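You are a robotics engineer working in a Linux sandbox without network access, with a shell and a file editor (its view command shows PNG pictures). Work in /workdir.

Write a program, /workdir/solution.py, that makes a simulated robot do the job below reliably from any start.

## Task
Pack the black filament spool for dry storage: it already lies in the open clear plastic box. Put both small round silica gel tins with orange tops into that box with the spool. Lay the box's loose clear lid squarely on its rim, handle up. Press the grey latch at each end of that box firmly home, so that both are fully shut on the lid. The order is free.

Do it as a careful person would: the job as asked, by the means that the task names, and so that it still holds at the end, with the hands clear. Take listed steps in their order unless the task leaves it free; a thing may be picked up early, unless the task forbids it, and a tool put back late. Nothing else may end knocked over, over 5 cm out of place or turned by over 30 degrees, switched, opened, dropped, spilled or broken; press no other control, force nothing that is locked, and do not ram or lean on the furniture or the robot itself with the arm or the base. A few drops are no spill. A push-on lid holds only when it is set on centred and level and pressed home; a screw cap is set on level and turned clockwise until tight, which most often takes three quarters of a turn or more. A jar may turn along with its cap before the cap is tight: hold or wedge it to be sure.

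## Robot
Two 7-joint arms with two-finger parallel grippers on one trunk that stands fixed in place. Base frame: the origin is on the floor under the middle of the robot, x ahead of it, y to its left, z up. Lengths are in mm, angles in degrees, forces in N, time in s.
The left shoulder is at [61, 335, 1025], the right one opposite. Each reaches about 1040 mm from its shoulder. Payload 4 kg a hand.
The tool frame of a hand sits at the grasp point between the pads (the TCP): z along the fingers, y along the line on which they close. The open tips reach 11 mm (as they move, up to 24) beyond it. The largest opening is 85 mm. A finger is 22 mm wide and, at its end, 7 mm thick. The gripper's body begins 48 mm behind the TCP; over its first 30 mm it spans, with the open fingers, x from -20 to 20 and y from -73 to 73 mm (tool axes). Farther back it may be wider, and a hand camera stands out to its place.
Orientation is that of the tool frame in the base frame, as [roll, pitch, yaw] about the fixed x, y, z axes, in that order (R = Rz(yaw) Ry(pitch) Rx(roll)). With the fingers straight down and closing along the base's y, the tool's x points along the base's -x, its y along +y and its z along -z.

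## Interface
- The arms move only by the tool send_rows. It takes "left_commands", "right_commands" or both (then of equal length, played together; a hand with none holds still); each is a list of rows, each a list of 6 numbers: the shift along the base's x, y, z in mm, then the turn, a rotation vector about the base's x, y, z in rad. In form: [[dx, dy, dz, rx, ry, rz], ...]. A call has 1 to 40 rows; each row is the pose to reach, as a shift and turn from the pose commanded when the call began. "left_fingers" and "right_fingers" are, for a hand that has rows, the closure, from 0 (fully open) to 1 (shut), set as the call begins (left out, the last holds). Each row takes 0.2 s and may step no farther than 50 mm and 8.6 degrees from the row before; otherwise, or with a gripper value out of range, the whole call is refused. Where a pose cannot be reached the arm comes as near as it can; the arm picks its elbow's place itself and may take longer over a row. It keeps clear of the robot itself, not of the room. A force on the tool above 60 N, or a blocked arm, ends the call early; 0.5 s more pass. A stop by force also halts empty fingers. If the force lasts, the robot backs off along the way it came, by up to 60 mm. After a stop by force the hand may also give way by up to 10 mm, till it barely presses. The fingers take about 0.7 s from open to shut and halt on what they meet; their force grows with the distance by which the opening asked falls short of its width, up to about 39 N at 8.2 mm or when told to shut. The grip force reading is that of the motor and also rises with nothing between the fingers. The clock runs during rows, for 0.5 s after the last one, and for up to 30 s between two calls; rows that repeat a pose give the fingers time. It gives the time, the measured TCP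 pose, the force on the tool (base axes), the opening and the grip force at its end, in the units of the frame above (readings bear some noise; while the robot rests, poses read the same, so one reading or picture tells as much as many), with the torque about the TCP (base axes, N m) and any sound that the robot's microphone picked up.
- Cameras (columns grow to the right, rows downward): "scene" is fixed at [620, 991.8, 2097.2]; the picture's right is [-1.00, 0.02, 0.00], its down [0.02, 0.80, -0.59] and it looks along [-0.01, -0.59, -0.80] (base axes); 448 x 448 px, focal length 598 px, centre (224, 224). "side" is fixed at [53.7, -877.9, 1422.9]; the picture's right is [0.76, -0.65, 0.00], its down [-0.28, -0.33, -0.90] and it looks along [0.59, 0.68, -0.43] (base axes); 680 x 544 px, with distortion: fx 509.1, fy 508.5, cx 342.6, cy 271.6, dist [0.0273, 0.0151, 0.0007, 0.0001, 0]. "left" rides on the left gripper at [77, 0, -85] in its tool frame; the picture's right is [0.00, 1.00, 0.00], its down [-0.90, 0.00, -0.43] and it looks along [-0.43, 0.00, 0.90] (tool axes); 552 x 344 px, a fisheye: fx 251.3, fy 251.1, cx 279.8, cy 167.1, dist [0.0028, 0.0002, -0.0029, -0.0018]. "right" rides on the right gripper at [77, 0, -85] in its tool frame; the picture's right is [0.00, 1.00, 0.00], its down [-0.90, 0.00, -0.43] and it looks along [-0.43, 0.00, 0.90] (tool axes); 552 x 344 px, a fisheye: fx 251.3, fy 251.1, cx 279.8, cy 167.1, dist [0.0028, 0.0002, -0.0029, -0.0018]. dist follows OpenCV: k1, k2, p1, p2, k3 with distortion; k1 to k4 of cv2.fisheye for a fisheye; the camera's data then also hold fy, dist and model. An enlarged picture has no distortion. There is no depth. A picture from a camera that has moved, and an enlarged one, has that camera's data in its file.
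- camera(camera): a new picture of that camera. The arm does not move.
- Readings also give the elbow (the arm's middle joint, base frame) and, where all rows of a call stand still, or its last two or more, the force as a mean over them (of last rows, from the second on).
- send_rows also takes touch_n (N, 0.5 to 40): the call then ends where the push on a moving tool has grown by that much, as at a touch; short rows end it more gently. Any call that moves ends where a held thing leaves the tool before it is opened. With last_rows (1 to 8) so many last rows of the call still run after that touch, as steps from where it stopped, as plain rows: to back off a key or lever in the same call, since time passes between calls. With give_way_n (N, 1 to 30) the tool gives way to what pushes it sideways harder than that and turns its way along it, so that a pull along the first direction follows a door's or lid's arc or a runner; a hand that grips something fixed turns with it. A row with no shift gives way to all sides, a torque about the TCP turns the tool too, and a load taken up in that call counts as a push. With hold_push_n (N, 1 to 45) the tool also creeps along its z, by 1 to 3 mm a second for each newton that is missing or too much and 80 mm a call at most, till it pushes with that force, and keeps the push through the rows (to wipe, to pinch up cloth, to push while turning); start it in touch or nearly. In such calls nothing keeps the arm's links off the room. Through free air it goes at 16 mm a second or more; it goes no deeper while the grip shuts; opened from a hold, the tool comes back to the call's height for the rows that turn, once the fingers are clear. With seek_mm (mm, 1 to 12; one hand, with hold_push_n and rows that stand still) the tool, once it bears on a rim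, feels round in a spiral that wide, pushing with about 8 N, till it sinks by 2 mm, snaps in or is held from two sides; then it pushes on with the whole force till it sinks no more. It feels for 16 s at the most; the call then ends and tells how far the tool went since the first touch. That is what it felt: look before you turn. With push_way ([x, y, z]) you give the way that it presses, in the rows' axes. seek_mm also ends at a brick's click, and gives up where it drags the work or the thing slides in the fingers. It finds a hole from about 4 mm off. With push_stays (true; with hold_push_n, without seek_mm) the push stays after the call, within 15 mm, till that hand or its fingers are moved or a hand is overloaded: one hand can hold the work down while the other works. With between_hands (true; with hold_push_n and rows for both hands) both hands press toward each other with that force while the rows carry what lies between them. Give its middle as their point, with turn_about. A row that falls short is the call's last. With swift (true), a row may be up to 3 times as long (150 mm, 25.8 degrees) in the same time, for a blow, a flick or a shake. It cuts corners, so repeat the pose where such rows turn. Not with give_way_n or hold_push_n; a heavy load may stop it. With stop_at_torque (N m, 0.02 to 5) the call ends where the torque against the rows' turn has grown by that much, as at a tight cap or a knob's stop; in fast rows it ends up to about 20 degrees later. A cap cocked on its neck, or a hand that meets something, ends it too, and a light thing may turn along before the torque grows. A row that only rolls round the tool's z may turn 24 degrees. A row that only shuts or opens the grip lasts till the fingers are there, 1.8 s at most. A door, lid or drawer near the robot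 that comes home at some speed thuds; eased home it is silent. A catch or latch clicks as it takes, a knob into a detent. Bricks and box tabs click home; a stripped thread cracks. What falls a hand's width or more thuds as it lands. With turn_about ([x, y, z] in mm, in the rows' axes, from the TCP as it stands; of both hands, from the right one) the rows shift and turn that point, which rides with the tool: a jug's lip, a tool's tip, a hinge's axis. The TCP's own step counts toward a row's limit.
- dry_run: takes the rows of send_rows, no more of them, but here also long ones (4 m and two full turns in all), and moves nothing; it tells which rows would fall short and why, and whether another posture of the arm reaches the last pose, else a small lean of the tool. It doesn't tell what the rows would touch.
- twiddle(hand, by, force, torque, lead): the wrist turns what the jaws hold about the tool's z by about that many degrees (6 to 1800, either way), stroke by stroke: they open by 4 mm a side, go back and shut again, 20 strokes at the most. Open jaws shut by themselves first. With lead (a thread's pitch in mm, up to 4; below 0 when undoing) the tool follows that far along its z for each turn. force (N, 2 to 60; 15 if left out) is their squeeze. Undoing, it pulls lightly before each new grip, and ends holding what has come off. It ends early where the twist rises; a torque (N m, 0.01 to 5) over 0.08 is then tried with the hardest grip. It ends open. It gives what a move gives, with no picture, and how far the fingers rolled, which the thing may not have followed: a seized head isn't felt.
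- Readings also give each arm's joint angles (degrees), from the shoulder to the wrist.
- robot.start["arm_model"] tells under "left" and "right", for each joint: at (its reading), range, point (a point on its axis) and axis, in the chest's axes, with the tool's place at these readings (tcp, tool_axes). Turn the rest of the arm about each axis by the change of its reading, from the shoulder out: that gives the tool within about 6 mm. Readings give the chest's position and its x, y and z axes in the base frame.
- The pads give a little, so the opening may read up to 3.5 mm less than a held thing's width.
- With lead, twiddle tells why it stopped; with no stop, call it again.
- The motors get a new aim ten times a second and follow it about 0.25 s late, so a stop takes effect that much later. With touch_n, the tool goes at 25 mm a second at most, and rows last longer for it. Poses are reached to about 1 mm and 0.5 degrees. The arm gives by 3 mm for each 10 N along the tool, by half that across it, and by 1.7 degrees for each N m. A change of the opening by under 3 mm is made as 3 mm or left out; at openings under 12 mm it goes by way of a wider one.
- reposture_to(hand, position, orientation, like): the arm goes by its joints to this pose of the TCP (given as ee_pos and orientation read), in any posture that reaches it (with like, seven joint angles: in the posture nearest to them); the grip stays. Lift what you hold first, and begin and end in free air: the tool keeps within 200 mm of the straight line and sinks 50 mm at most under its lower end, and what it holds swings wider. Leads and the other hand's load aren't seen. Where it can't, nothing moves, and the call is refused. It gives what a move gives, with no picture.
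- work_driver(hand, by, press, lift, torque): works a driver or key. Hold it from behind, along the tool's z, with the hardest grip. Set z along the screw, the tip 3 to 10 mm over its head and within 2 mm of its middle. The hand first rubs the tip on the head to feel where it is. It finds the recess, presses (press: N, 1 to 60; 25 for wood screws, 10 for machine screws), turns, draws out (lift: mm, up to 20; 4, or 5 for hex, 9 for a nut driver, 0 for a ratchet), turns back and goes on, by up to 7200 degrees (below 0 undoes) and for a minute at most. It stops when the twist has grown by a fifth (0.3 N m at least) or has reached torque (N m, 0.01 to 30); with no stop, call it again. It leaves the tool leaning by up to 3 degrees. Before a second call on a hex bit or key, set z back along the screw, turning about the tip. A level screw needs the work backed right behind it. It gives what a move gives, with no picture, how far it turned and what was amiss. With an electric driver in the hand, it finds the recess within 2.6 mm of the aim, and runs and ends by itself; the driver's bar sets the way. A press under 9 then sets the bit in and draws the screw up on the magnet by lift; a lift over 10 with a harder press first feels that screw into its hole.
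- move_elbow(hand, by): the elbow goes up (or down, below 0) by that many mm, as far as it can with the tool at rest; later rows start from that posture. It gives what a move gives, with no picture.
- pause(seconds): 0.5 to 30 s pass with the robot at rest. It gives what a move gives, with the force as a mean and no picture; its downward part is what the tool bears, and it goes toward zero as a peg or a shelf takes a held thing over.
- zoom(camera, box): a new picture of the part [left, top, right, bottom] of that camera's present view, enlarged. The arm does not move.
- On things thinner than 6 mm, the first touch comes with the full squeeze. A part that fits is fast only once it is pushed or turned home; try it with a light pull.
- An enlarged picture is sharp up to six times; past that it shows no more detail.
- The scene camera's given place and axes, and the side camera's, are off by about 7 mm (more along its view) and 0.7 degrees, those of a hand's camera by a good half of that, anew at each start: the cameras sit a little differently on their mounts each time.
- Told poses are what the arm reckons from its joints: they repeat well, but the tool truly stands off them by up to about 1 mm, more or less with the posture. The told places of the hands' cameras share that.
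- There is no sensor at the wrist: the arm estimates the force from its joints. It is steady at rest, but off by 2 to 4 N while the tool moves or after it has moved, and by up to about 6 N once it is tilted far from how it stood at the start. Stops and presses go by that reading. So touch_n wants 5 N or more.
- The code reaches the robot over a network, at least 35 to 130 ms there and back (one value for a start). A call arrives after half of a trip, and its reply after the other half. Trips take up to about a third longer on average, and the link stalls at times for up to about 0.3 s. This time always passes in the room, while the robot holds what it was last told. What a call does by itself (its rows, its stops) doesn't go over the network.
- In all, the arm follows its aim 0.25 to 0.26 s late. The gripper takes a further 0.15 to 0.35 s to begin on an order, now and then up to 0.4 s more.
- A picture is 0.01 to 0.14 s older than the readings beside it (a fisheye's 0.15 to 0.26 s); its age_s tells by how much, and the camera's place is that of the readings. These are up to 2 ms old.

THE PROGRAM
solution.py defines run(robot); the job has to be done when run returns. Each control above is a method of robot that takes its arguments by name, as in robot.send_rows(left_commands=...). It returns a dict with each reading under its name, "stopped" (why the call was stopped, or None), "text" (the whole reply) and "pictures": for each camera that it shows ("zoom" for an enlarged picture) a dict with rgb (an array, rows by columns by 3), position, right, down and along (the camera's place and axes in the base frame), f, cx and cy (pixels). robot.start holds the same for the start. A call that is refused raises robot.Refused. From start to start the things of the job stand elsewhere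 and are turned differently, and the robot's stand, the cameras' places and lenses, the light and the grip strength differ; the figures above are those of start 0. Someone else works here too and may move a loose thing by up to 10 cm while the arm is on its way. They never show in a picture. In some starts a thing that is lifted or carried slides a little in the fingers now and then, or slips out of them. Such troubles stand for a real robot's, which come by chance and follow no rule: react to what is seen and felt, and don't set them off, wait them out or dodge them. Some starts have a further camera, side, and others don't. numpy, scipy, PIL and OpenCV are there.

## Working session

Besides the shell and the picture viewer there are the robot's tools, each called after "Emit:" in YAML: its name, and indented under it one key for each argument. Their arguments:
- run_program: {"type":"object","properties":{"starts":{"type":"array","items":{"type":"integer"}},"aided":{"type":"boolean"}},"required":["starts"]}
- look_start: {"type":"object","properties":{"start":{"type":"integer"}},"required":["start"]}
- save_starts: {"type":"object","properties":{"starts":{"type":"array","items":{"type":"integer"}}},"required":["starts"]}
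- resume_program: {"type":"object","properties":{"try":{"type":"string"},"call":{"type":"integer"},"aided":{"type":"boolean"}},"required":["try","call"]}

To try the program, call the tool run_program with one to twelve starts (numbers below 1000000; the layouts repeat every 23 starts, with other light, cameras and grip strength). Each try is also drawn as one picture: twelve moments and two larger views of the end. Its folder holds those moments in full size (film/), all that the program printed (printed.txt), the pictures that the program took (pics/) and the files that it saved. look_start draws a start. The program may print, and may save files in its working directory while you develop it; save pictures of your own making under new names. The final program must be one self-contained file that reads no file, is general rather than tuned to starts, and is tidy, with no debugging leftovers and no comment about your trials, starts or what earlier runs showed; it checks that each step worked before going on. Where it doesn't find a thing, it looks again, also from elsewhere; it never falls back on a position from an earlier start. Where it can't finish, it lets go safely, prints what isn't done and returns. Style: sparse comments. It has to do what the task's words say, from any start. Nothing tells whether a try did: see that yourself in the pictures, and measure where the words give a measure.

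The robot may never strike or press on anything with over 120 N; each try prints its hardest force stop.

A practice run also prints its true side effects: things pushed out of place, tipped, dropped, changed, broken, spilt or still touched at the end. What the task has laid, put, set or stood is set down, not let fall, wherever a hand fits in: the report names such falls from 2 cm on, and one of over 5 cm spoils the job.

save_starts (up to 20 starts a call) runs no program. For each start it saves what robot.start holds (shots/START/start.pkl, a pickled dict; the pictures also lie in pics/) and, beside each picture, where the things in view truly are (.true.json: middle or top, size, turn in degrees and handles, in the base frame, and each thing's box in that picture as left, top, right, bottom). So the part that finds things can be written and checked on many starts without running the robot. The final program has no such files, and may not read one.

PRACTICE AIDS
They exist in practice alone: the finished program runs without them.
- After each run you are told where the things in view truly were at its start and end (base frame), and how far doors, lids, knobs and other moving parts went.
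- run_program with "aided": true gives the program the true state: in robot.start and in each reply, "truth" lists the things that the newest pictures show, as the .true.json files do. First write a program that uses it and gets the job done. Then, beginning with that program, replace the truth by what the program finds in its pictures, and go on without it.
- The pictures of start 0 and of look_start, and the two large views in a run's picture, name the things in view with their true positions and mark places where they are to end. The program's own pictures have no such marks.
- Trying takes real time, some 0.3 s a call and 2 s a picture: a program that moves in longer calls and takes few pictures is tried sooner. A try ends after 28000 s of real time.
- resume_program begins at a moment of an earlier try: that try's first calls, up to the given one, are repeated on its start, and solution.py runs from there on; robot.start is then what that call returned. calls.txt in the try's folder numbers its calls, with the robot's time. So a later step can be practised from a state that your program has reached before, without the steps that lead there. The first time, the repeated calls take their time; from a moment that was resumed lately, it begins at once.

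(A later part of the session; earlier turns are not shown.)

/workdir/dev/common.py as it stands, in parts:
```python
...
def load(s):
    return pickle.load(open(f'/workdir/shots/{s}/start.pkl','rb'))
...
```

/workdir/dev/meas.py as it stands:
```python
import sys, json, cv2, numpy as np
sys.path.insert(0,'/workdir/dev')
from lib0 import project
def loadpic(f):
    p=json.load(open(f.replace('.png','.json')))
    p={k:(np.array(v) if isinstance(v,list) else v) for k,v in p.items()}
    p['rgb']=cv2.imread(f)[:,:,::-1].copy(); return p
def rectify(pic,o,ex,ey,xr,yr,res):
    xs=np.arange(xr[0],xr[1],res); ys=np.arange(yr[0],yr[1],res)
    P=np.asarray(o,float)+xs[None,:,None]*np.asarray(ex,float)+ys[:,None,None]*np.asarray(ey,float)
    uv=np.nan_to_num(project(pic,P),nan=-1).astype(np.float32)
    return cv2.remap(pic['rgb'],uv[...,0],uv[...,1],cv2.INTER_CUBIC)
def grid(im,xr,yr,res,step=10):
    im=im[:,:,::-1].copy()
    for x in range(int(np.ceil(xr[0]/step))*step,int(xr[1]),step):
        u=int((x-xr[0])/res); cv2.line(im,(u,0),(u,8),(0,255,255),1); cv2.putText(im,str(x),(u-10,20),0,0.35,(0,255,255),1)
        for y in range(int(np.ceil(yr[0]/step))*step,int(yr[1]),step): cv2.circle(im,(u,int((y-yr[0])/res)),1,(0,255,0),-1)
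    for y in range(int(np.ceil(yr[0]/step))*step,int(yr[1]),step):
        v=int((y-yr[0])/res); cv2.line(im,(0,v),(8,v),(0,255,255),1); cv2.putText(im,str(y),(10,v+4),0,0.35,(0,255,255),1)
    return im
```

Emit:
run_program:
  starts: [1,2,3,4,5,6]
  aided: true

```text
start 1: the program ran to its end; ended at 207 s after 116 calls; force stops 0; side effects: none; picture: runs/012_start1/film.png
truly, at the start (base frame, mm): silica gel tin middle [530.0, 450.0, 751.0], turned -90.0 degrees; low storage box top [750.0, 100.0, 744.0], turned 0.0 degrees; silica gel tin middle [538.0, 295.0, 751.0], turned -108.0 degrees; low storage box lid middle [715.0, -397.0, 765.0], turned -87.0 degrees; low storage box rim top [750.0, 100.0, 980.0], turned 0.0 degrees; low storage box front latch middle [750.0, -182.0, 950.0], turned to 70.0 degrees (shut 0.0, open 70.0); low storage box back latch middle [750.0, 382.0, 950.0], turned to 70.0 degrees (shut 0.0, open 70.0)
truly, at the end (base frame, mm): silica gel tin middle [724.0, 224.0, 755.0], turned -90.0 degrees; low storage box top [750.0, 100.0, 744.0], turned 0.0 degrees; silica gel tin middle [825.0, 201.0, 755.0], turned -168.0 degrees; low storage box lid middle [750.0, 100.0, 993.0], turned 0.0 degrees; low storage box rim top [750.0, 100.0, 980.0], turned 0.0 degrees; low storage box front latch middle [750.0, -154.0, 972.0], turned to 0.0 degrees (shut 0.0, open 70.0); low storage box back latch middle [750.0, 353.0, 972.0], turned to 0.0 degrees (shut 0.0, open 70.0); shaft coupler middle [1016.0, -464.0, 949.0], turned -90.0 degrees; mouse mat middle [775.0, 585.0, 741.0], turned -87.0 degrees; mouse middle [730.0, 625.0, 761.0], turned -65.0 degrees; filament spool middle [760.0, -8.0, 775.0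], turned 0.0 degrees; shaft coupler middle [1019.0, -498.0, 949.0], turned -107.0 degrees; bed spring middle [1014.0, -461.0, 884.0], turned -97.0 degrees; low storage box middle [750.0, 100.0, 860.0], turned 0.0 degrees; bed spring middle [1013.0, -487.0, 884.0], turned -87.0 degrees; orange organiser top row left drawer middle [1054.0, -498.0, 948.0], slid to 0.0 (shut 0.0, open 80.0)
truly, parts that move: low storage box front latch turns from 0 (shut) to 70 (open) degrees: 70 at the start, -0 to 70 on the way, 0 at the end; low storage box back latch turns from 0 (shut) to 70 (open) degrees: 70 at the start, -0 to 70 on the way, 0 at the end; left desk unit top drawer slides from 0 (shut) to 400 (open) mm: 0 at the start, 0 to 0 on the way, 0 at the end; left desk unit fourth drawer slides from 0 (shut) to 400 (open) mm: 0 at the start, 0 to 0 on the way, 0 at the end; mouse wheel turns from 0 (shut) to 360 (open) degrees: 0 at the start, 0 to 0 on the way, 0 at the end; orange organiser top row left drawer slides from 0 (shut) to 80 (open) mm: 0 at the start, 0 to 0 on the way, 0 at the end; middle desk unit top drawer slides from 0 (shut) to 400 (open) mm: 0 at the start, 0 to 0 on the way, 0 at the end; middle desk unit fourth drawer slides from 0 (shut) to 400 (open) mm: 0 at the start, 0 to 0 on the way, 0 at the end
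id [750.0, 100.0, 993.0] 0.0 0 tins [[724.0, 225.0, 755.0], [825.0, 201.0, 755.0]] {-1: 70.0, 1: 70.0}
latch route left 1 32.086640680922166 (52, 56, 0, 19.411490695845572) [ -5.4   43.42  54.71  74.75 -90.29  89.33 102.93]
look latch_high left box [750. 100.] 0.0 lid [750.0, 100.0, 993.0] 0.0 0 tins [[724.0, 225.0, 755.0], [825.0, 201.0, 755.0]] {-1: 70.0, 1: 70.0}
look latch_near left box [750. 100.] 0.0 lid [750.0, 100.0, 993.0] 0.0 0 tins [[724.0, 225.0, 755.0], [825.0, 201.0, 755.0]] {-1: 70.0, 1: 70.0}
  joints [ -8.1  52.2  46.1  85.2 -95.8  82.5 121.1] [ 391.  384. 1279.]
latch route right -1 13.231226313974176 (-15, 64, 0, 49.97108880704245) [-19.16  53.97   2.2   44.54 -65.25  91.37 100.13]
look latch_high right box [750. 100.] 0.0 lid [750.0, 100.0, 993.0] 0.0 0 tins [[724.0, 225.0, 755.0], [825.0, 201.0, 755.0]] {-1: 70.0, 1: 70.0}
look latch_near right box [750. 100.] 0.0 lid [750.0, 100.0, 993.0] 0.0 0 tins [[724.0, 225.0, 755.0], [825.0, 201.0, 755.0]] {-1: 70.0, 1: 70.0}
  joints [-20.4  62.3  -0.9  55.1 -63.9  82.  116.6] [ 407. -465. 1220.]
   >> 185.2 None ['heard: click'] ["left joints allow a turn about the tool's z of", 'heard']
  arc [-0.25  3.22 -0.61] [ 1.56 -2.07 -6.85]
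look latch_pressed left box [750. 100.] 0.0 lid [750.0, 100.0, 993.0] 0.0 0 tins [[724.0, 225.0, 755.0], [825.0, 201.0, 755.0]] {-1: 70.0, 1: -0.0}
   >> 191.6 None ['heard: click'] ["right joints allow a turn about the tool's z of", 'heard']
  arc [0.34 0.27 0.38] [2.28 0.18 0.06]
look latch_pressed right box [750. 100.] 0.0 lid [750.0, 100.0, 993.0] 0.0 0 tins [[724.0, 225.0, 755.0], [825.0, 201.0, 755.0]] {-1: 0.1, 1: -0.0}
  press [0.  1.2] [-3.1, 1.4] []
  press [2.  4.1] [-3.1, 1.7] []
  press [4.1 5.5] [-3.0, 1.7] []
  press [6.  7.4] [-2.9, 1.8] []
  press [8.  9.6] [-2.8, 1.8] []
  press [ 9.7 11.9] [-2.5, 1.9] []
  press [10.3 14.2] [-2.1, 1.9] []
  press [12.2 16.2] [-2.0, 1.9] []
look latch_shut left box [750. 100.] 0.0 lid [750.0, 100.0, 993.0] 0.0 0 tins [[724.0, 224.0, 755.0], [825.0, 201.0, 755.0]] {-1: 0.0, 1: 0.0}
look latch_shut_high left box [750. 100.] 0.0 lid [750.0, 100.0, 993.0] 0.0 0 tins [[724.0, 224.0, 755.0], [825.0, 201.0, 755.0]] {-1: 0.0, 1: 0.0}
look latch_shut right box [750. 100.] 0.0 lid [750.0, 100.0, 993.0] 0.0 0 tins [[724.0, 224.0, 755.0], [825.0, 201.0, 755.0]] {-1: 0.0, 1: 0.0}
look latch_shut_high right box [750. 100.] 0.0 lid [750.0, 100.0, 993.0] 0.0 0 tins [[724.0, 224.0, 755.0], [825.0, 201.0, 755.0]] {-1: 0.0, 1: 0.0}

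start 2: the program ran to its end; ended at 232 s after 131 calls; force stops 0; side effects: none; picture: runs/012_start2/film.png
truly, at the start (base frame, mm): silica gel tin middle [530.0, 450.0, 751.0], turned -90.0 degrees; low storage box top [750.0, 100.0, 744.0], turned 0.0 degrees; silica gel tin middle [536.0, 292.0, 751.0], turned 82.0 degrees; low storage box lid middle [730.0, -400.0, 765.0], turned -90.0 degrees; low storage box rim top [750.0, 100.0, 980.0], turned 0.0 degrees; low storage box front latch middle [750.0, -182.0, 950.0], turned to 70.0 degrees (shut 0.0, open 70.0); low storage box back latch middle [750.0, 382.0, 950.0], turned to 70.0 degrees (shut 0.0, open 70.0)
truly, at the end (base frame, mm): silica gel tin middle [724.0, 223.0, 755.0], turned -90.0 degrees; low storage box top [749.0, 98.0, 744.0], turned 0.0 degrees; silica gel tin middle [824.0, 197.0, 755.0], turned 22.0 degrees; low storage box lid middle [754.0, 97.0, 999.0], turned 0.0 degrees; low storage box rim top [749.0, 98.0, 980.0], turned 0.0 degrees; low storage box front latch middle [750.0, -164.0, 970.0], turned to 17.7 degrees (shut 0.0, open 70.0); low storage box back latch middle [748.0, 360.0, 970.0], turned to 15.1 degrees (shut 0.0, open 70.0); shaft coupler middle [1016.0, -464.0, 949.0], turned -90.0 degrees; mouse middle [730.0, 625.0, 761.0], turned -65.0 degrees; mouse mat middle [775.0, 585.0, 741.0], turned -87.0 degrees; bed spring middle [1014.0, -461.0, 884.0], turned -97.0 degrees; filament spool middle [759.0, -9.0, 775.0], turned 0.0 degrees; bed spring middle [1013.0, -487.0, 884.0], turned -87.0 degrees; orange organiser top row left drawer middle [1054.0, -498.0, 948.0], slid to 0.0 (shut 0.0, open 80.0); bed spring middle [1013.0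, -514.0, 884.0], turned -87.0 degrees; low storage box middle [749.0, 98.0, 860.0], turned 0.0 degrees
truly, parts that move: low storage box front latch turns from 0 (shut) to 70 (open) degrees: 70 at the start, 17.7 to 70 on the way, 17.7 at the end; low storage box back latch turns from 0 (shut) to 70 (open) degrees: 70 at the start, 14.3 to 70 on the way, 15.1 at the end; left desk unit top drawer slides from 0 (shut) to 400 (open) mm: 0 at the start, 0 to 0 on the way, 0 at the end; left desk unit fourth drawer slides from 0 (shut) to 400 (open) mm: 0 at the start, 0 to 0 on the way, 0 at the end; mouse wheel turns from 0 (shut) to 360 (open) degrees: 0 at the start, 0 to 0 on the way, 0 at the end; orange organiser top row left drawer slides from 0 (shut) to 80 (open) mm: 0 at the start, 0 to 0 on the way, 0 at the end; orange organiser second row left drawer slides from 0 (shut) to 80 (open) mm: 0 at the start, 0 to 0 on the way, 0 at the end; middle desk unit top drawer slides from 0 (shut) to 400 (open) mm: 0 at the start, 0 to 0 on the way, 0 at the end
5]
look latch_high right box [749. 100.] 0.0 lid [753.0, 101.0, 999.0] 0.0 2 tins [[724.0, 224.0, 755.0], [824.0, 200.0, 755.0]] {-1: 70.0, 1: 70.0}
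look latch_near right box [749. 100.] 0.0 lid [753.0, 101.0, 999.0] 0.0 2 tins [[724.0, 224.0, 755.0], [824.0, 200.0, 755.0]] {-1: 70.0, 1: 70.0}
  joints [-20.2  62.   -0.7  55.6 -64.   81.8 116.7] [ 407. -463. 1222.]
   >> 210.5 stopped in row 14 (left hand): the force on the tool changed by as much as was asked; the commanded pose now lies on the row's line, as far along as the tool got ["stopped in row 14 (left hand): the force on the tool changed by as much as was asked; the commanded pose now lies on the row's line, as far along as the tool got"] ["left joints allow a turn about the tool's z of", 'stopped in row 14 (left hand)']
  arc [-0.65 14.32 -4.51] [ 3.15 -6.46 -5.62]
look latch_pressed left box [749.  99.] 0.0 lid [754.0, 97.0, 999.0] 0.0 2 tins [[724.0, 223.0, 755.0], [824.0, 198.0, 755.0]] {-1: 70.0, 1: 14.3}
   >> 216.4 stopped in row 14 (right hand): the force on the tool changed by as much as was asked; the commanded pose now lies on the row's line, as far along as the tool got ["stopped in row 14 (right hand): the force on the tool changed by as much as was asked; the commanded pose now lies on the row's line, as far along as the tool got"] ["right joints allow a turn about the tool's z of", 'stopped in row 14 (right hand)']
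  arc [ -0.06 -14.33  -6.52] [ 0.86 -0.98 -4.28]
look latch_pressed right box [749.  99.] 0.0 lid [754.0, 97.0, 999.0] 0.0 2 tins [[724.0, 223.0, 755.0], [824.0, 198.0, 755.0]] {-1: 18.5, 1: 14.4}
  press [-5.4  2.6] [-15.0, -14.2] []
  press [-3.1  5.4] [-14.6, -14.1] []
  press [-0.9  7. ] [-14.6, -14.0] []
  press [1.2 9.5] [-14.7, -14.0] []
  press [ 2.8 11.4] [-14.6, -13.7] []
  press [ 4.5 11.9] [-14.6, -12.5] []
  press [ 6.6 12.9] [-14.2, -11.3] []
  press [ 9.  13.7] [-14.3, -10.8] []
look latch_shut left box [749.  98.] 0.0 lid [754.0, 97.0, 999.0] 0.0 2 tins [[724.0, 223.0, 755.0], [824.0, 197.0, 755.0]] {-1: 17.7, 1: 15.1}
look latch_shut_high left box [749.  98.] 0.0 lid [754.0, 97.0, 999.0] 0.0 2 tins [[724.0, 223.0, 755.0], [824.0, 197.0, 755.0]] {-1: 17.7, 1: 15.1}
look latch_shut right box [749.  98.] 0.0 lid [754.0, 97.0, 999.0] 0.0 2 tins [[724.0, 223.0, 755.0], [824.0, 197.0, 755.0]] {-1: 17.7, 1: 15.1}
look latch_shut_high right box [749.  98.] 0.0 lid [754.0, 97.0, 999.0] 0.0 2 tins [[724.0, 223.0, 755.0], [824.0, 197.0, 755.0]] {-1: 17.7, 1: 15.1}

start 3: the program ran to its end; ended at 210 s after 116 calls; force stops 0; side effects: none; picture: runs/012_start3/film.png
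truly, at the start (base frame, mm): silica gel tin middle [530.0, 450.0, 751.0], turned -90.0 degrees; low storage box top [750.0, 100.0, 744.0], turned 0.0 degrees; silica gel tin middle [536.0, 323.0, 751.0], turned -68.0 degrees; low storage box lid middle [702.0, -414.0, 765.0], turned -95.0 degrees; low storage box rim top [750.0, 100.0, 980.0], turned 0.0 degrees; low storage box front latch middle [750.0, -182.0, 950.0], turned to 70.0 degrees (shut 0.0, open 70.0); low storage box back latch middle [750.0, 382.0, 950.0], turned to 70.0 degrees (shut 0.0, open 70.0)
truly, at the end (base frame, mm): silica gel tin middle [725.0, 224.0, 755.0], turned -90.0 degrees; low storage box top [750.0, 100.0, 744.0], turned 0.0 degrees; silica gel tin middle [801.0, 174.0, 755.0], turned -45.0 degrees; low storage box lid middle [751.0, 101.0, 993.0], turned 0.0 degrees; low storage box rim top [750.0, 100.0, 980.0], turned 0.0 degrees; low storage box front latch middle [750.0, -154.0, 972.0], turned to 0.0 degrees (shut 0.0, open 70.0); low storage box back latch middle [750.0, 353.0, 972.0], turned to 0.0 degrees (shut 0.0, open 70.0); mouse mat middle [775.0, 585.0, 741.0], turned -87.0 degrees; mouse middle [730.0, 625.0, 761.0], turned -65.0 degrees; filament spool middle [760.0, -8.0, 775.0], turned 0.0 degrees; shaft coupler middle [1019.0, -498.0, 949.0], turned -107.0 degrees; bed spring middle [1014.0, -461.0, 884.0], turned -97.0 degrees; low storage box middle [750.0, 100.0, 860.0], turned 0.0 degrees; bed spring middle [1013.0, -487.0, 884.0], turned -87.0 degrees; orange organiser top row left drawer middle [1054.0, -498.0, 948.0], slid to 0.0 (shut 0.0, open 80.0); bed spring middle [1013.0, -514.0, 884.0], turned -87.0 degrees
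truly, parts that move: low storage box front latch turns from 0 (shut) to 70 (open) degrees: 70 at the start, -0 to 70 on the way, 0 at the end; low storage box back latch turns from 0 (shut) to 70 (open) degrees: 70 at the start, -0 to 70 on the way, 0 at the end; left desk unit top drawer slides from 0 (shut) to 400 (open) mm: 0 at the start, 0 to 0 on the way, 0 at the end; left desk unit fourth drawer slides from 0 (shut) to 400 (open) mm: 0 at the start, 0 to 0 on the way, 0 at the end; mouse wheel turns from 0 (shut) to 360 (open) degrees: 0 at the start, 0 to 0 on the way, 0 at the end; orange organiser top row left drawer slides from 0 (shut) to 80 (open) mm: 0 at the start, 0 to 0 on the way, 0 at the end; portal printer print head slides from -135 (shut) to 135 (open) mm: -110 at the start, -110 to -110 on the way, -110 at the end; middle desk unit top drawer slides from 0 (shut) to 400 (open) mm: 0 at the start, 0 to 0 on the way, 0 at the end
101.0, 993.0] 0.0 0 tins [[725.0, 225.0, 755.0], [800.0, 174.0, 755.0]] {-1: 70.0, 1: 70.0}
latch route left 1 31.86471095734209 (52, 56, 0, 19.411490695845572) [ -5.27  43.5   54.98  74.76 -90.44  89.45 102.91]
look latch_high left box [750. 100.] 0.0 lid [751.0, 101.0, 993.0] 0.0 0 tins [[725.0, 225.0, 755.0], [800.0, 174.0, 755.0]] {-1: 70.0, 1: 70.0}
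look latch_near left box [750. 100.] 0.0 lid [751.0, 101.0, 993.0] 0.0 0 tins [[725.0, 225.0, 755.0], [800.0, 174.0, 755.0]] {-1: 70.0, 1: 70.0}
  joints [ -8.1  52.2  46.2  85.1 -95.7  82.7 120.8] [ 391.  384. 1279.]
latch route right -1 13.212902985339863 (-15, 64, 0, 49.97108880704245) [-19.17  54.02   2.24  44.44 -65.28  91.44 100.11]
look latch_high right box [750. 100.] 0.0 lid [751.0, 101.0, 993.0] 0.0 0 tins [[725.0, 225.0, 755.0], [800.0, 174.0, 755.0]] {-1: 70.0, 1: 70.0}
look latch_near right box [750. 100.] 0.0 lid [751.0, 101.0, 993.0] 0.0 0 tins [[725.0, 225.0, 755.0], [800.0, 174.0, 755.0]] {-1: 70.0, 1: 70.0}
  joints [-20.4  62.2  -1.1  55.2 -63.7  81.8 116.5] [ 407. -465. 1221.]
   >> 187.9 None ['heard: click'] ["left joints allow a turn about the tool's z of", 'heard']
  arc [-0.55  3.62 -1.31] [ 0.13 -5.59 -5.02]
look latch_pressed left box [750. 100.] 0.0 lid [751.0, 101.0, 993.0] 0.0 0 tins [[725.0, 224.0, 755.0], [800.0, 174.0, 755.0]] {-1: 70.0, 1: -0.0}
   >> 194.3 None ['heard: click'] ["right joints allow a turn about the tool's z of", 'heard']
  arc [ 0.14  0.17 -0.02] [ 0.33 -0.27  0.79]
look latch_pressed right box [750. 100.] 0.0 lid [751.0, 101.0, 993.0] 0.0 0 tins [[725.0, 224.0, 755.0], [801.0, 174.0, 755.0]] {-1: 0.1, 1: -0.0}
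  press [-3.   1.6] [-3.5, 1.0] []
  press [-1.5  3.9] [-3.5, 1.4] []
  press [0.8 6.2] [-3.4, 1.4] []
  press [2.9 7.8] [-3.2, 1.5] []
  press [ 4.7 10.2] [-3.1, 1.5] []
  press [ 6.8 13.3] [-3.1, 1.6] []
  press [ 8.7 15.1] [-3.1, 1.6] []
  press [10.2 17.3] [-2.8, 1.7] []
look latch_shut left box [750. 100.] 0.0 lid [751.0, 101.0, 993.0] 0.0 0 tins [[725.0, 224.0, 755.0], [801.0, 174.0, 755.0]] {-1: 0.0, 1: 0.0}
look latch_shut_high left box [750. 100.] 0.0 lid [751.0, 101.0, 993.0] 0.0 0 tins [[725.0, 224.0, 755.0], [801.0, 174.0, 755.0]] {-1: 0.0, 1: 0.0}
look latch_shut right box [750. 100.] 0.0 lid [751.0, 101.0, 993.0] 0.0 0 tins [[725.0, 224.0, 755.0], [801.0, 174.0, 755.0]] {-1: 0.0, 1: 0.0}
look latch_shut_high right box [750. 100.] 0.0 lid [751.0, 101.0, 993.0] 0.0 0 tins [[725.0, 224.0, 755.0], [801.0, 174.0, 755.0]] {-1: 0.0, 1: 0.0}

start 4: the program ran to its end; ended at 229 s after 115 calls; force stops 0; side effects: none; picture: runs/012_start4/film.png
truly, at the start (base frame, mm): silica gel tin middle [92.0, 658.0, 751.0], turned -45.0 degrees; low storage box top [495.0, 566.0, 744.0], turned 45.0 degrees; silica gel tin middle [195.0, 559.0, 751.0], turned -41.0 degrees; low storage box lid middle [834.0, 198.0, 765.0], turned -45.0 degrees; low storage box rim top [495.0, 566.0, 980.0], turned 45.0 degrees; low storage box front latch middle [695.0, 366.0, 950.0], turned to 70.0 degrees (shut 0.0, open 70.0); low storage box back latch middle [295.0, 765.0, 950.0], turned to 70.0 degrees (shut 0.0, open 70.0)
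truly, at the end (base frame, mm): silica gel tin middle [372.0, 620.0, 755.0], turned -45.0 degrees; low storage box top [495.0, 566.0, 744.0], turned 45.0 degrees; silica gel tin middle [481.0, 656.0, 755.0], turned -10.0 degrees; low storage box lid middle [495.0, 567.0, 993.0], turned 45.0 degrees; low storage box rim top [495.0, 566.0, 980.0], turned 45.0 degrees; low storage box front latch middle [674.0, 387.0, 972.0], turned to 0.0 degrees (shut 0.0, open 70.0); low storage box back latch middle [316.0, 745.0, 972.0], turned to 0.0 degrees (shut 0.0, open 70.0); mouse mat middle [170.0, 926.0, 741.0], turned -42.0 degrees; mouse middle [110.0, 923.0, 761.0], turned -20.0 degrees; filament spool middle [578.0, 496.0, 775.0], turned 45.0 degrees; low storage box middle [495.0, 566.0, 860.0], turned 45.0 degrees; shaft coupler middle [1082.0, 355.0, 949.0], turned -45.0 degrees; shaft coupler middle [1108.0, 334.0, 949.0], turned -62.0 degrees; bed spring middle [1078.0, 355.0, 884.0], turned -52.0 degrees
truly, parts that move: low storage box front latch turns from 0 (shut) to 70 (open) degrees: 70 at the start, -0 to 70 on the way, 0 at the end; low storage box back latch turns from 0 (shut) to 70 (open) degrees: 70 at the start, -0 to 70 on the way, 0 at the end; mouse wheel turns from 0 (shut) to 360 (open) degrees: 0 at the start, 0 to 0 on the way, 0 at the end; left desk unit top drawer slides from 0 (shut) to 400 (open) mm: 0 at the start, 0 to 0 on the way, 0 at the end; left desk unit fourth drawer slides from 0 (shut) to 400 (open) mm: 0 at the start, 0 to 0 on the way, 0 at the end; portal printer print head slides from -135 (shut) to 135 (open) mm: -110 at the start, -110 to -110 on the way, -110 at the end; middle desk unit top drawer slides from 0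 (shut) to 400 (open) mm: 0 at the start, 0 to 0 on the way, 0 at the end; middle desk unit fourth drawer slides from 0 (shut) to 400 (open) mm: 0 at the start, 0 to 0 on the way, 0 at the end
495. 566.] 45.0 lid [495.0, 567.0, 993.0] 45.0 0 tins [[372.0, 620.0, 755.0], [481.0, 656.0, 755.0]] {-1: 70.0, 1: 70.0}
latch route left 1 16.53662659345966 (30, 64, 0, 39.86740412961282) [-123.13   50.35  -47.62   67.81  -28.12   86.9   103.9 ]
look latch_high left box [495. 566.] 45.0 lid [495.0, 567.0, 993.0] 45.0 0 tins [[372.0, 620.0, 755.0], [481.0, 656.0, 755.0]] {-1: 70.0, 1: 70.0}
look latch_near left box [495. 566.] 45.0 lid [495.0, 567.0, 993.0] 45.0 0 tins [[372.0, 620.0, 755.0], [481.0, 656.0, 755.0]] {-1: 70.0, 1: 70.0}
  joints [-122.6   61.1  -43.2   76.4  -24.4   74.7  117.1] [-143.  635. 1232.]
latch route right -1 33.687743606481035 (-52, 72, -35, 17.117525707465965) None
look latch_high right box [495. 566.] 45.0 lid [495.0, 567.0, 993.0] 45.0 0 tins [[372.0, 620.0, 755.0], [481.0, 656.0, 755.0]] {-1: 70.0, 1: 70.0}
look latch_near right box [495. 566.] 45.0 lid [495.0, 567.0, 993.0] 45.0 0 tins [[372.0, 620.0, 755.0], [481.0, 656.0, 755.0]] {-1: 70.0, 1: 70.0}
  joints [ 24.   70.3  -4.5  46.  -82.3  51.6 109.3] [ 424. -174. 1167.]
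   >> 206.6 None ['heard: click'] ["left joints allow a turn about the tool's z of", 'heard']
  arc [ 0.16 -0.06  0.48] [-1.    0.41 -1.61]
look latch_pressed left box [495. 566.] 45.0 lid [495.0, 567.0, 993.0] 45.0 0 tins [[372.0, 620.0, 755.0], [481.0, 656.0, 755.0]] {-1: 70.0, 1: 0.2}
   >> 213.1 None ['heard: click'] ["right joints allow a turn about the tool's z of", 'heard']
  arc [0.05 0.57 0.19] [ 0.75  0.46 -0.88]
look latch_pressed right box [495. 566.] 45.0 lid [495.0, 567.0, 993.0] 45.0 0 tins [[372.0, 620.0, 755.0], [481.0, 656.0, 755.0]] {-1: 0.1, 1: 0.1}
  press [0.9 0.7] [2.0, 1.4] []
  press [3.  3.1] [3.1, 1.6] []
  press [5.8 4.9] [3.5, 1.6] []
  press [7.5 6.5] [3.7, 1.7] []
  press [10.  8.] [3.9, 1.7] []
  press [12.5  9.7] [4.0, 1.7] []
  press [14.7 11.2] [4.0, 1.8] []
  press [16.1 12.7] [4.2, 1.8] []
look latch_shut left box [495. 566.] 45.0 lid [495.0, 567.0, 993.0] 45.0 0 tins [[372.0, 620.0, 755.0], [481.0, 656.0, 755.0]] {-1: 0.0, 1: 0.0}
look latch_shut_high left box [495. 566.] 45.0 lid [495.0, 567.0, 993.0] 45.0 0 tins [[372.0, 620.0, 755.0], [481.0, 656.0, 755.0]] {-1: 0.0, 1: 0.0}
look latch_shut right box [495. 566.] 45.0 lid [495.0, 567.0, 993.0] 45.0 0 tins [[372.0, 620.0, 755.0], [481.0, 656.0, 755.0]] {-1: 0.0, 1: 0.0}
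look latch_shut_high right box [495. 566.] 45.0 lid [495.0, 567.0, 993.0] 45.0 0 tins [[372.0, 620.0, 755.0], [481.0, 656.0, 755.0]] {-1: 0.0, 1: 0.0}

start 5: the program ran to its end; ended at 217 s after 117 calls; force stops 0; side effects: none; picture: runs/012_start5/film.png
truly, at the start (base frame, mm): silica gel tin middle [533.0, 556.0, 751.0], turned 92.0 degrees; low storage box top [750.0, 100.0, 744.0], turned 0.0 degrees; silica gel tin middle [530.0, 380.0, 751.0], turned -90.0 degrees; low storage box lid middle [730.0, -400.0, 765.0], turned -90.0 degrees; low storage box rim top [750.0, 100.0, 980.0], turned 0.0 degrees; low storage box front latch middle [750.0, -182.0, 950.0], turned to 70.0 degrees (shut 0.0, open 70.0); low storage box back latch middle [750.0, 382.0, 950.0], turned to 70.0 degrees (shut 0.0, open 70.0)
truly, at the end (base frame, mm): silica gel tin middle [725.0, 225.0, 755.0], turned 85.0 degrees; low storage box top [750.0, 100.0, 744.0], turned 0.0 degrees; silica gel tin middle [751.0, 151.0, 755.0], turned -75.0 degrees; low storage box lid middle [750.0, 100.0, 993.0], turned 0.0 degrees; low storage box rim top [750.0, 100.0, 980.0], turned 0.0 degrees; low storage box front latch middle [750.0, -154.0, 972.0], turned to 0.0 degrees (shut 0.0, open 70.0); low storage box back latch middle [750.0, 353.0, 972.0], turned to 0.0 degrees (shut 0.0, open 70.0); shaft coupler middle [1016.0, -464.0, 949.0], turned -90.0 degrees; mouse mat middle [775.0, 585.0, 741.0], turned -87.0 degrees; mouse middle [730.0, 625.0, 761.0], turned -65.0 degrees; filament spool middle [760.0, -8.0, 775.0], turned 0.0 degrees; shaft coupler middle [1019.0, -498.0, 949.0], turned -107.0 degrees; bed spring middle [1014.0, -461.0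, 884.0], turned -97.0 degrees; low storage box middle [750.0, 100.0, 860.0], turned 0.0 degrees; bed spring middle [1013.0, -487.0, 884.0], turned -87.0 degrees; orange organiser top row left drawer middle [1054.0, -498.0, 948.0], slid to 0.0 (shut 0.0, open 80.0)
truly, parts that move: low storage box front latch turns from 0 (shut) to 70 (open) degrees: 70 at the start, 0 to 70 on the way, 0 at the end; low storage box back latch turns from 0 (shut) to 70 (open) degrees: 70 at the start, -0 to 70 on the way, 0 at the end; keyboard right key slides from 0 (shut) to 4 (open) mm: -0 at the start, -0 to -0 on the way, -0 at the end; keyboard down key slides from 0 (shut) to 4 (open) mm: -0 at the start, -0 to -0 on the way, -0 at the end; office chair seat turns from 0 (shut) to 360 (open) degrees: -0 at the start, -0 to -0 on the way, -0 at the end; keyboard left key slides from 0 (shut) to 4 (open) mm: -0 at the start, -0 to -0 on the way, -0 at the end; keyboard up key slides from 0 (shut) to 4 (open) mm: -0 at the start, -0 to -0 on the way, -0 at the end; keyboard menu key slides from 0 (shut) to 4 (open) mm: -0 at the start, -0 to -0 on the way, -0 at the end
50.0, 100.0, 993.0] 0.0 0 tins [[725.0, 226.0, 755.0], [751.0, 151.0, 755.0]] {-1: 70.0, 1: 70.0}
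latch route left 1 33.49621617520804 (52, 56, 0, 19.411490695845572) [ -5.24  43.56  55.05  74.79 -90.52  89.5  102.95]
look latch_high left box [750. 100.] 0.0 lid [750.0, 100.0, 993.0] 0.0 0 tins [[725.0, 226.0, 755.0], [751.0, 151.0, 755.0]] {-1: 70.0, 1: 70.0}
look latch_near left box [750. 100.] 0.0 lid [750.0, 100.0, 993.0] 0.0 0 tins [[725.0, 226.0, 755.0], [751.0, 151.0, 755.0]] {-1: 70.0, 1: 70.0}
  joints [ -7.9  52.3  46.5  85.3 -96.1  82.7 121.1] [ 391.  383. 1279.]
latch route right -1 13.21472450542073 (-15, 64, 0, 49.97108880704245) [-19.19  54.03   2.16  44.48 -65.23  91.38 100.14]
look latch_high right box [750. 100.] 0.0 lid [750.0, 100.0, 993.0] 0.0 0 tins [[725.0, 226.0, 755.0], [751.0, 151.0, 755.0]] {-1: 70.0, 1: 70.0}
look latch_near right box [750. 100.] 0.0 lid [750.0, 100.0, 993.0] 0.0 0 tins [[725.0, 226.0, 755.0], [751.0, 151.0, 755.0]] {-1: 70.0, 1: 70.0}
  joints [-20.2  62.1  -0.6  55.5 -64.3  81.9 117.1] [ 407. -463. 1222.]
   >> 194.0 None ['heard: click'] ["left joints allow a turn about the tool's z of", 'heard']
  arc [-0.25  3.52 -0.61] [ 1.2  -2.29 -2.98]
look latch_pressed left box [750. 100.] 0.0 lid [750.0, 100.0, 993.0] 0.0 0 tins [[725.0, 225.0, 755.0], [751.0, 151.0, 755.0]] {-1: 70.0, 1: -0.0}
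   >> 200.5 None ['heard: click'] ["right joints allow a turn about the tool's z of", 'heard']
  arc [0.14 0.07 0.38] [-0.9  -1.46  1.15]
look latch_pressed right box [750. 100.] 0.0 lid [750.0, 100.0, 993.0] 0.0 0 tins [[725.0, 225.0, 755.0], [751.0, 151.0, 755.0]] {-1: 0.0, 1: -0.0}
  press [-0.1  3.5] [-3.4, 1.3] []
  press [2.1 4.9] [-3.3, 1.5] []
  press [4.  7.4] [-3.3, 1.5] []
  press [4.7 9.8] [-3.1, 1.6] []
  press [ 6.6 12.1] [-2.6, 1.7] []
  press [ 8.  13.1] [-2.3, 1.7] []
  press [10.4 15.5] [-2.2, 1.7] []
  press [12.4 17.9] [-2.2, 1.8] []
look latch_shut left box [750. 100.] 0.0 lid [750.0, 100.0, 993.0] 0.0 0 tins [[725.0, 225.0, 755.0], [751.0, 151.0, 755.0]] {-1: 0.0, 1: 0.0}
look latch_shut_high left box [750. 100.] 0.0 lid [750.0, 100.0, 993.0] 0.0 0 tins [[725.0, 225.0, 755.0], [751.0, 151.0, 755.0]] {-1: 0.0, 1: 0.0}
look latch_shut right box [750. 100.] 0.0 lid [750.0, 100.0, 993.0] 0.0 0 tins [[725.0, 225.0, 755.0], [751.0, 151.0, 755.0]] {-1: 0.0, 1: 0.0}
look latch_shut_high right box [750. 100.] 0.0 lid [750.0, 100.0, 993.0] 0.0 0 tins [[725.0, 225.0, 755.0], [751.0, 151.0, 755.0]] {-1: 0.0, 1: 0.0}

start 6: the program ran to its end; ended at 203 s after 116 calls; force stops 0; side effects: none; picture: runs/012_start6/film.png
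truly, at the start (base frame, mm): silica gel tin middle [530.0, 477.0, 751.0], turned -82.0 degrees; low storage box top [750.0, 100.0, 744.0], turned 0.0 degrees; silica gel tin middle [530.0, 380.0, 751.0], turned -90.0 degrees; low storage box lid middle [730.0, -400.0, 765.0], turned -90.0 degrees; low storage box rim top [750.0, 100.0, 980.0], turned 0.0 degrees; low storage box front latch middle [750.0, -182.0, 950.0], turned to 70.0 degrees (shut 0.0, open 70.0); low storage box back latch middle [750.0, 382.0, 950.0], turned to 70.0 degrees (shut 0.0, open 70.0)
truly, at the end (base frame, mm): silica gel tin middle [725.0, 199.0, 755.0], turned -82.0 degrees; low storage box top [750.0, 99.0, 744.0], turned 0.0 degrees; silica gel tin middle [800.0, 198.0, 755.0], turned -127.0 degrees; low storage box lid middle [750.0, 99.0, 993.0], turned 0.0 degrees; low storage box rim top [750.0, 99.0, 980.0], turned 0.0 degrees; low storage box front latch middle [750.0, -154.0, 972.0], turned to 0.0 degrees (shut 0.0, open 70.0); low storage box back latch middle [750.0, 353.0, 972.0], turned to 0.0 degrees (shut 0.0, open 70.0); mouse mat middle [775.0, 585.0, 741.0], turned -87.0 degrees; mouse middle [730.0, 625.0, 761.0], turned -65.0 degrees; filament spool middle [760.0, -9.0, 775.0], turned 0.0 degrees; bed spring middle [1014.0, -461.0, 884.0], turned -97.0 degrees; low storage box middle [750.0, 99.0, 860.0], turned 0.0 degrees; bed spring middle [1013.0, -487.0, 884.0], turned -87.0 degrees; orange organiser top row left drawer middle [1054.0, -498.0, 948.0], slid to 0.0 (shut 0.0, open 80.0); bed spring middle [1013.0, -514.0, 884.0], turned -87.0 degrees; orange organiser second row left drawer middle [1054.0, -498.0, 886.0], slid to 0.0 (shut 0.0, open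 80.0)
truly, parts that move: low storage box front latch turns from 0 (shut) to 70 (open) degrees: 70 at the start, -0 to 70 on the way, 0 at the end; low storage box back latch turns from 0 (shut) to 70 (open) degrees: 70 at the start, -0 to 70 on the way, 0 at the end; mouse wheel turns from 0 (shut) to 360 (open) degrees: 0 at the start, 0 to 0 on the way, 0 at the end; office chair seat turns from 0 (shut) to 360 (open) degrees: -0 at the start, -0 to -0 on the way, -0 at the end; left desk unit top drawer slides from 0 (shut) to 400 (open) mm: 0 at the start, 0 to 0 on the way, 0 at the end; left desk unit fourth drawer slides from 0 (shut) to 400 (open) mm: 0 at the start, 0 to 0 on the way, 0 at the end; orange organiser top row left drawer slides from 0 (shut) to 80 (open) mm: 0 at the start, 0 to 0 on the way, 0 at the end; orange organiser second row left drawer slides from 0 (shut) to 80 (open) mm: 0 at the start, 0 to 0 on the way, 0 at the end
 lid [750.0, 99.0, 993.0] 0.0 0 tins [[725.0, 199.0, 755.0], [800.0, 199.0, 755.0]] {-1: 70.0, 1: 70.0}
latch route left 1 32.01505069407054 (52, 56, 0, 19.411490695845572) [ -5.38  43.45  54.75  74.78 -90.32  89.34 102.97]
look latch_high left box [750. 100.] 0.0 lid [750.0, 99.0, 993.0] 0.0 0 tins [[725.0, 199.0, 755.0], [800.0, 199.0, 755.0]] {-1: 70.0, 1: 70.0}
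look latch_near left box [750. 100.] 0.0 lid [750.0, 99.0, 993.0] 0.0 0 tins [[725.0, 199.0, 755.0], [800.0, 199.0, 755.0]] {-1: 70.0, 1: 70.0}
  joints [ -8.   52.2  46.3  85.  -95.6  82.6 120.8] [ 391.  384. 1279.]
latch route right -1 13.216017239602113 (-15, 64, 0, 49.97108880704245) [-19.15  54.01   2.29  44.5  -65.32  91.43 100.16]
look latch_high right box [750. 100.] 0.0 lid [750.0, 99.0, 993.0] 0.0 0 tins [[725.0, 199.0, 755.0], [800.0, 199.0, 755.0]] {-1: 70.0, 1: 70.0}
look latch_near right box [750. 100.] 0.0 lid [750.0, 99.0, 993.0] 0.0 0 tins [[725.0, 199.0, 755.0], [800.0, 199.0, 755.0]] {-1: 70.0, 1: 70.0}
  joints [-20.1  62.4  -0.3  55.  -64.4  82.4 116.8] [ 408. -463. 1220.]
   >> 181.7 None ['heard: click'] ["left joints allow a turn about the tool's z of", 'heard']
  arc [-0.05  4.82 -1.21] [ 2.96 -1.4  -6.03]
look latch_pressed left box [750. 100.] 0.0 lid [750.0, 99.0, 993.0] 0.0 0 tins [[725.0, 199.0, 755.0], [800.0, 199.0, 755.0]] {-1: 70.0, 1: -0.0}
   >> 188.0 None ['heard: click'] ["right joints allow a turn about the tool's z of", 'heard']
  arc [-0.26 -0.13  0.08] [-0.79  0.08  0.35]
look latch_pressed right box [750. 100.] 0.0 lid [750.0, 99.0, 993.0] 0.0 0 tins [[725.0, 199.0, 755.0], [800.0, 199.0, 755.0]] {-1: 0.1, 1: -0.0}
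  press [-0.4  3. ] [-4.6, 1.2] []
  press [1.8 4.9] [-4.5, 1.4] []
  press [3.9 7.2] [-4.3, 1.5] []
  press [6.  9.7] [-4.3, 1.5] []
  press [ 7.3 12. ] [-4.3, 1.6] []
  press [ 9.4 14.1] [-4.3, 1.6] []
  press [11.3 15.5] [-4.2, 1.6] []
  press [13.3 17.8] [-3.9, 1.6] []
look latch_shut left box [750.  99.] 0.0 lid [750.0, 99.0, 993.0] 0.0 0 tins [[725.0, 199.0, 755.0], [800.0, 198.0, 755.0]] {-1: 0.0, 1: 0.0}
look latch_shut_high left box [750.  99.] 0.0 lid [750.0, 99.0, 993.0] 0.0 0 tins [[725.0, 199.0, 755.0], [800.0, 198.0, 755.0]] {-1: 0.0, 1: 0.0}
look latch_shut right box [750.  99.] 0.0 lid [750.0, 99.0, 993.0] 0.0 0 tins [[725.0, 199.0, 755.0], [800.0, 198.0, 755.0]] {-1: 0.0, 1: 0.0}
look latch_shut_high right box [750.  99.] 0.0 lid [750.0, 99.0, 993.0] 0.0 0 tins [[725.0, 199.0, 755.0], [800.0, 198.0, 755.0]] {-1: 0.0, 1: 0.0}
```

```bash
cd /workdir/runs; grep -l TROUB 012_*/printed.txt; ls 012_start2; sed -e 's/ tins .*//' 012_start2/printed.txt | cut -c1-330 | sed -n '/lid route/,/latch route/p' | grep -v '^view\|box right'; grep -h "arc\|  arc" 012_start[13456]/printed.txt | head -3
```

```text
012_start2/printed.txt
calls.txt
film
film.png
looks.json
pics
printed.txt
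solution.py
lid route right 11.996498157538706 None 35 0 [[570.0, -443.0, 1090.0], [630.0, -443.0, 839.0], [630.0, -443.0, 784.0], [630.0, -443.0, 806.0], [610.0, -453.0, 806.0], [610.0, -453.0, 1064.0], [603.0, -279.0, 1064.0], [793.0, 0.0, 1064.0], [793.0, 0.0, 1012.0]]
look lid_high right box [750. 100.] 0.0 lid [730.0, -400.0, 765.0] -90.0 0
look lid_near right box [750. 100.] 0.0 lid [730.0, -400.0, 765.0] -90.0 0
at pick [ 0.    0.09 -0.24] [ 1.6 -0.7  1.3]
grip 9.9 [-0.2  -0.01 -0.04] [ 0.79 -0.89  1.44]
look lid_gripped right box [750. 100.] 0.0 lid [731.0, -400.0, 765.0] -90.0 0
look lid_lifted right box [750. 100.] 0.0 lid [730.0, -400.0, 785.0] -90.0 1
  tool [ 629.1 -442.7  805.8] 9.9
   >> 129.0 stopped in row 9 (right hand): the held thing left the tool; the commanded pose is now the measured one ['stopped in row 9 (right hand): the held thing left the tool; the commanded pose is now the measured one'] ["right joints allow a turn about the tool's z of", 'stopped in row 9 (right hand)']
TROUBLE the right arm stopped short: stopped in row 9 (right hand): the held thing left the tool; the commanded pose is now the measured one
look lid_view right box [750. 100.] 0.0 lid [700.0, -416.0, 765.0] -90.0 0
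look lid_view right box [750. 100.] 0.0 lid [700.0, -416.0, 765.0] -90.0 0
lid route right 6.416666666666666 None 40 0 [[540.0, -457.0, 1090.0], [600.0, -457.0, 838.0], [600.0, -457.0, 783.0], [600.0, -457.0, 805.0], [580.0, -457.0, 805.0], [580.0, -457.0, 1063.0], [586.0, -281.0, 1063.0], [791.0, 0.0, 1063.0], [791.0, 0.0, 1011.0]]
look lid_high right box [750. 100.] 0.0 lid [700.0, -416.0, 765.0] -90.0 0
look lid_near right box [750. 100.] 0.0 lid [700.0, -416.0, 765.0] -90.0 0
at pick [ 0.   -0.3  -0.36] [0.7 0.2 1.7]
grip 9.9 [-0.2   0.    0.14] [ 0.14 -0.24  1.8 ]
look lid_gripped right box [750. 100.] 0.0 lid [701.0, -416.0, 765.0] -90.0 0
look lid_lifted right box [750. 100.] 0.0 lid [701.0, -416.0, 784.0] -90.0 1
  tool [ 599.8 -457.4  805.3] 9.9
look lid_up right box [750. 100.] 0.0 lid [680.0, -416.0, 1041.0] -90.0 2
look lid_middle right box [750. 100.] 0.0 lid [627.0, -182.0, 1040.0] -44.0 3
look lid_above right box [750. 100.] 0.0 lid [749.0, 99.0, 1035.0] 2.0 8
  tool [ 790.4   -0.1 1063.3] 9.9
  settle [ 0.2 -0.9 -0.2] [ 0.  -0.1 -0.1]
  settle [-0.4  0.1  0.1] [ 0.  -0.1  0. ]
look lid_hover right box [749. 100.] 0.0 lid [753.0, 101.0, 1012.0] 0.0 2
seat [-0.1  -0.6   4.24] [-0.02 -0.5   6.01]
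look lid_down right box [749. 100.] 0.0 lid [753.0, 101.0, 999.0] 0.0 2
look lid_released right box [749. 100.] 0.0 lid [753.0, 101.0, 999.0] 0.0 2
look lidded right box [749. 100.] 0.0 lid [753.0, 101.0, 999.0] 0.0 2
latch route left 1 32.040270086363336 (52, 56, 0, 19.411490695845572) [ -5.36  43.3   54.73  75.01 -90.21  89.35 103.11]
  arc [-0.25  3.22 -0.61] [ 1.56 -2.07 -6.85]
  arc [0.34 0.27 0.38] [2.28 0.18 0.06]
  arc [-0.55  3.62 -1.31] [ 0.13 -5.59 -5.02]
```

```bash
cd /workdir/dev; cat > looks.py <<'E'
import json,glob,os,numpy as np
from meas import loadpic
def looks(run):
    d=f'/workdir/runs/{run}'; L=json.load(open(d+'/looks.json'))
    fs=[f for f in sorted(glob.glob(d+'/pics/*.png'),key=lambda f:int(os.path.basename(f).split('_')[0])) if not os.path.basename(f).startswith('000')]
    assert len(fs)==len(L),(len(fs),len(L))
    for l,f in zip(L,fs): l['file']=f
    return L
if __name__=='__main__':
    import sys,cv2
    cols=int(sys.argv[1]); ims=[]; sc=float(os.environ.get('SC',1))
    for a in sys.argv[2:]:
        run,tags=a.split(':'); L=looks(run)
        for t in tags.split(','):
            t,_,k=t.partition('#'); l=[l for l in L if l['tag']==t][int(k or -1)]
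            im=cv2.resize(cv2.imread(l['file']),None,fx=sc,fy=sc,interpolation=cv2.INTER_CUBIC); cv2.putText(im,run+' '+t,(4,14),0,0.5,(0,255,255),1); ims.append(im)
    while len(ims)%cols: ims.append(ims[0]*0)
    cv2.imwrite('/workdir/dev/m.png',np.vstack([np.hstack(ims[i:i+cols]) for i in range(0,len(ims),cols)]))
E
SC=1.2 python3 looks.py 3 '012_start2:box#3,box#4,box#5,lid_view#0,lid_high,lid_near,lid_lifted,lid_up,lid_middle,lid_above,lid_down,lidded'
```

```text
(no output)
```

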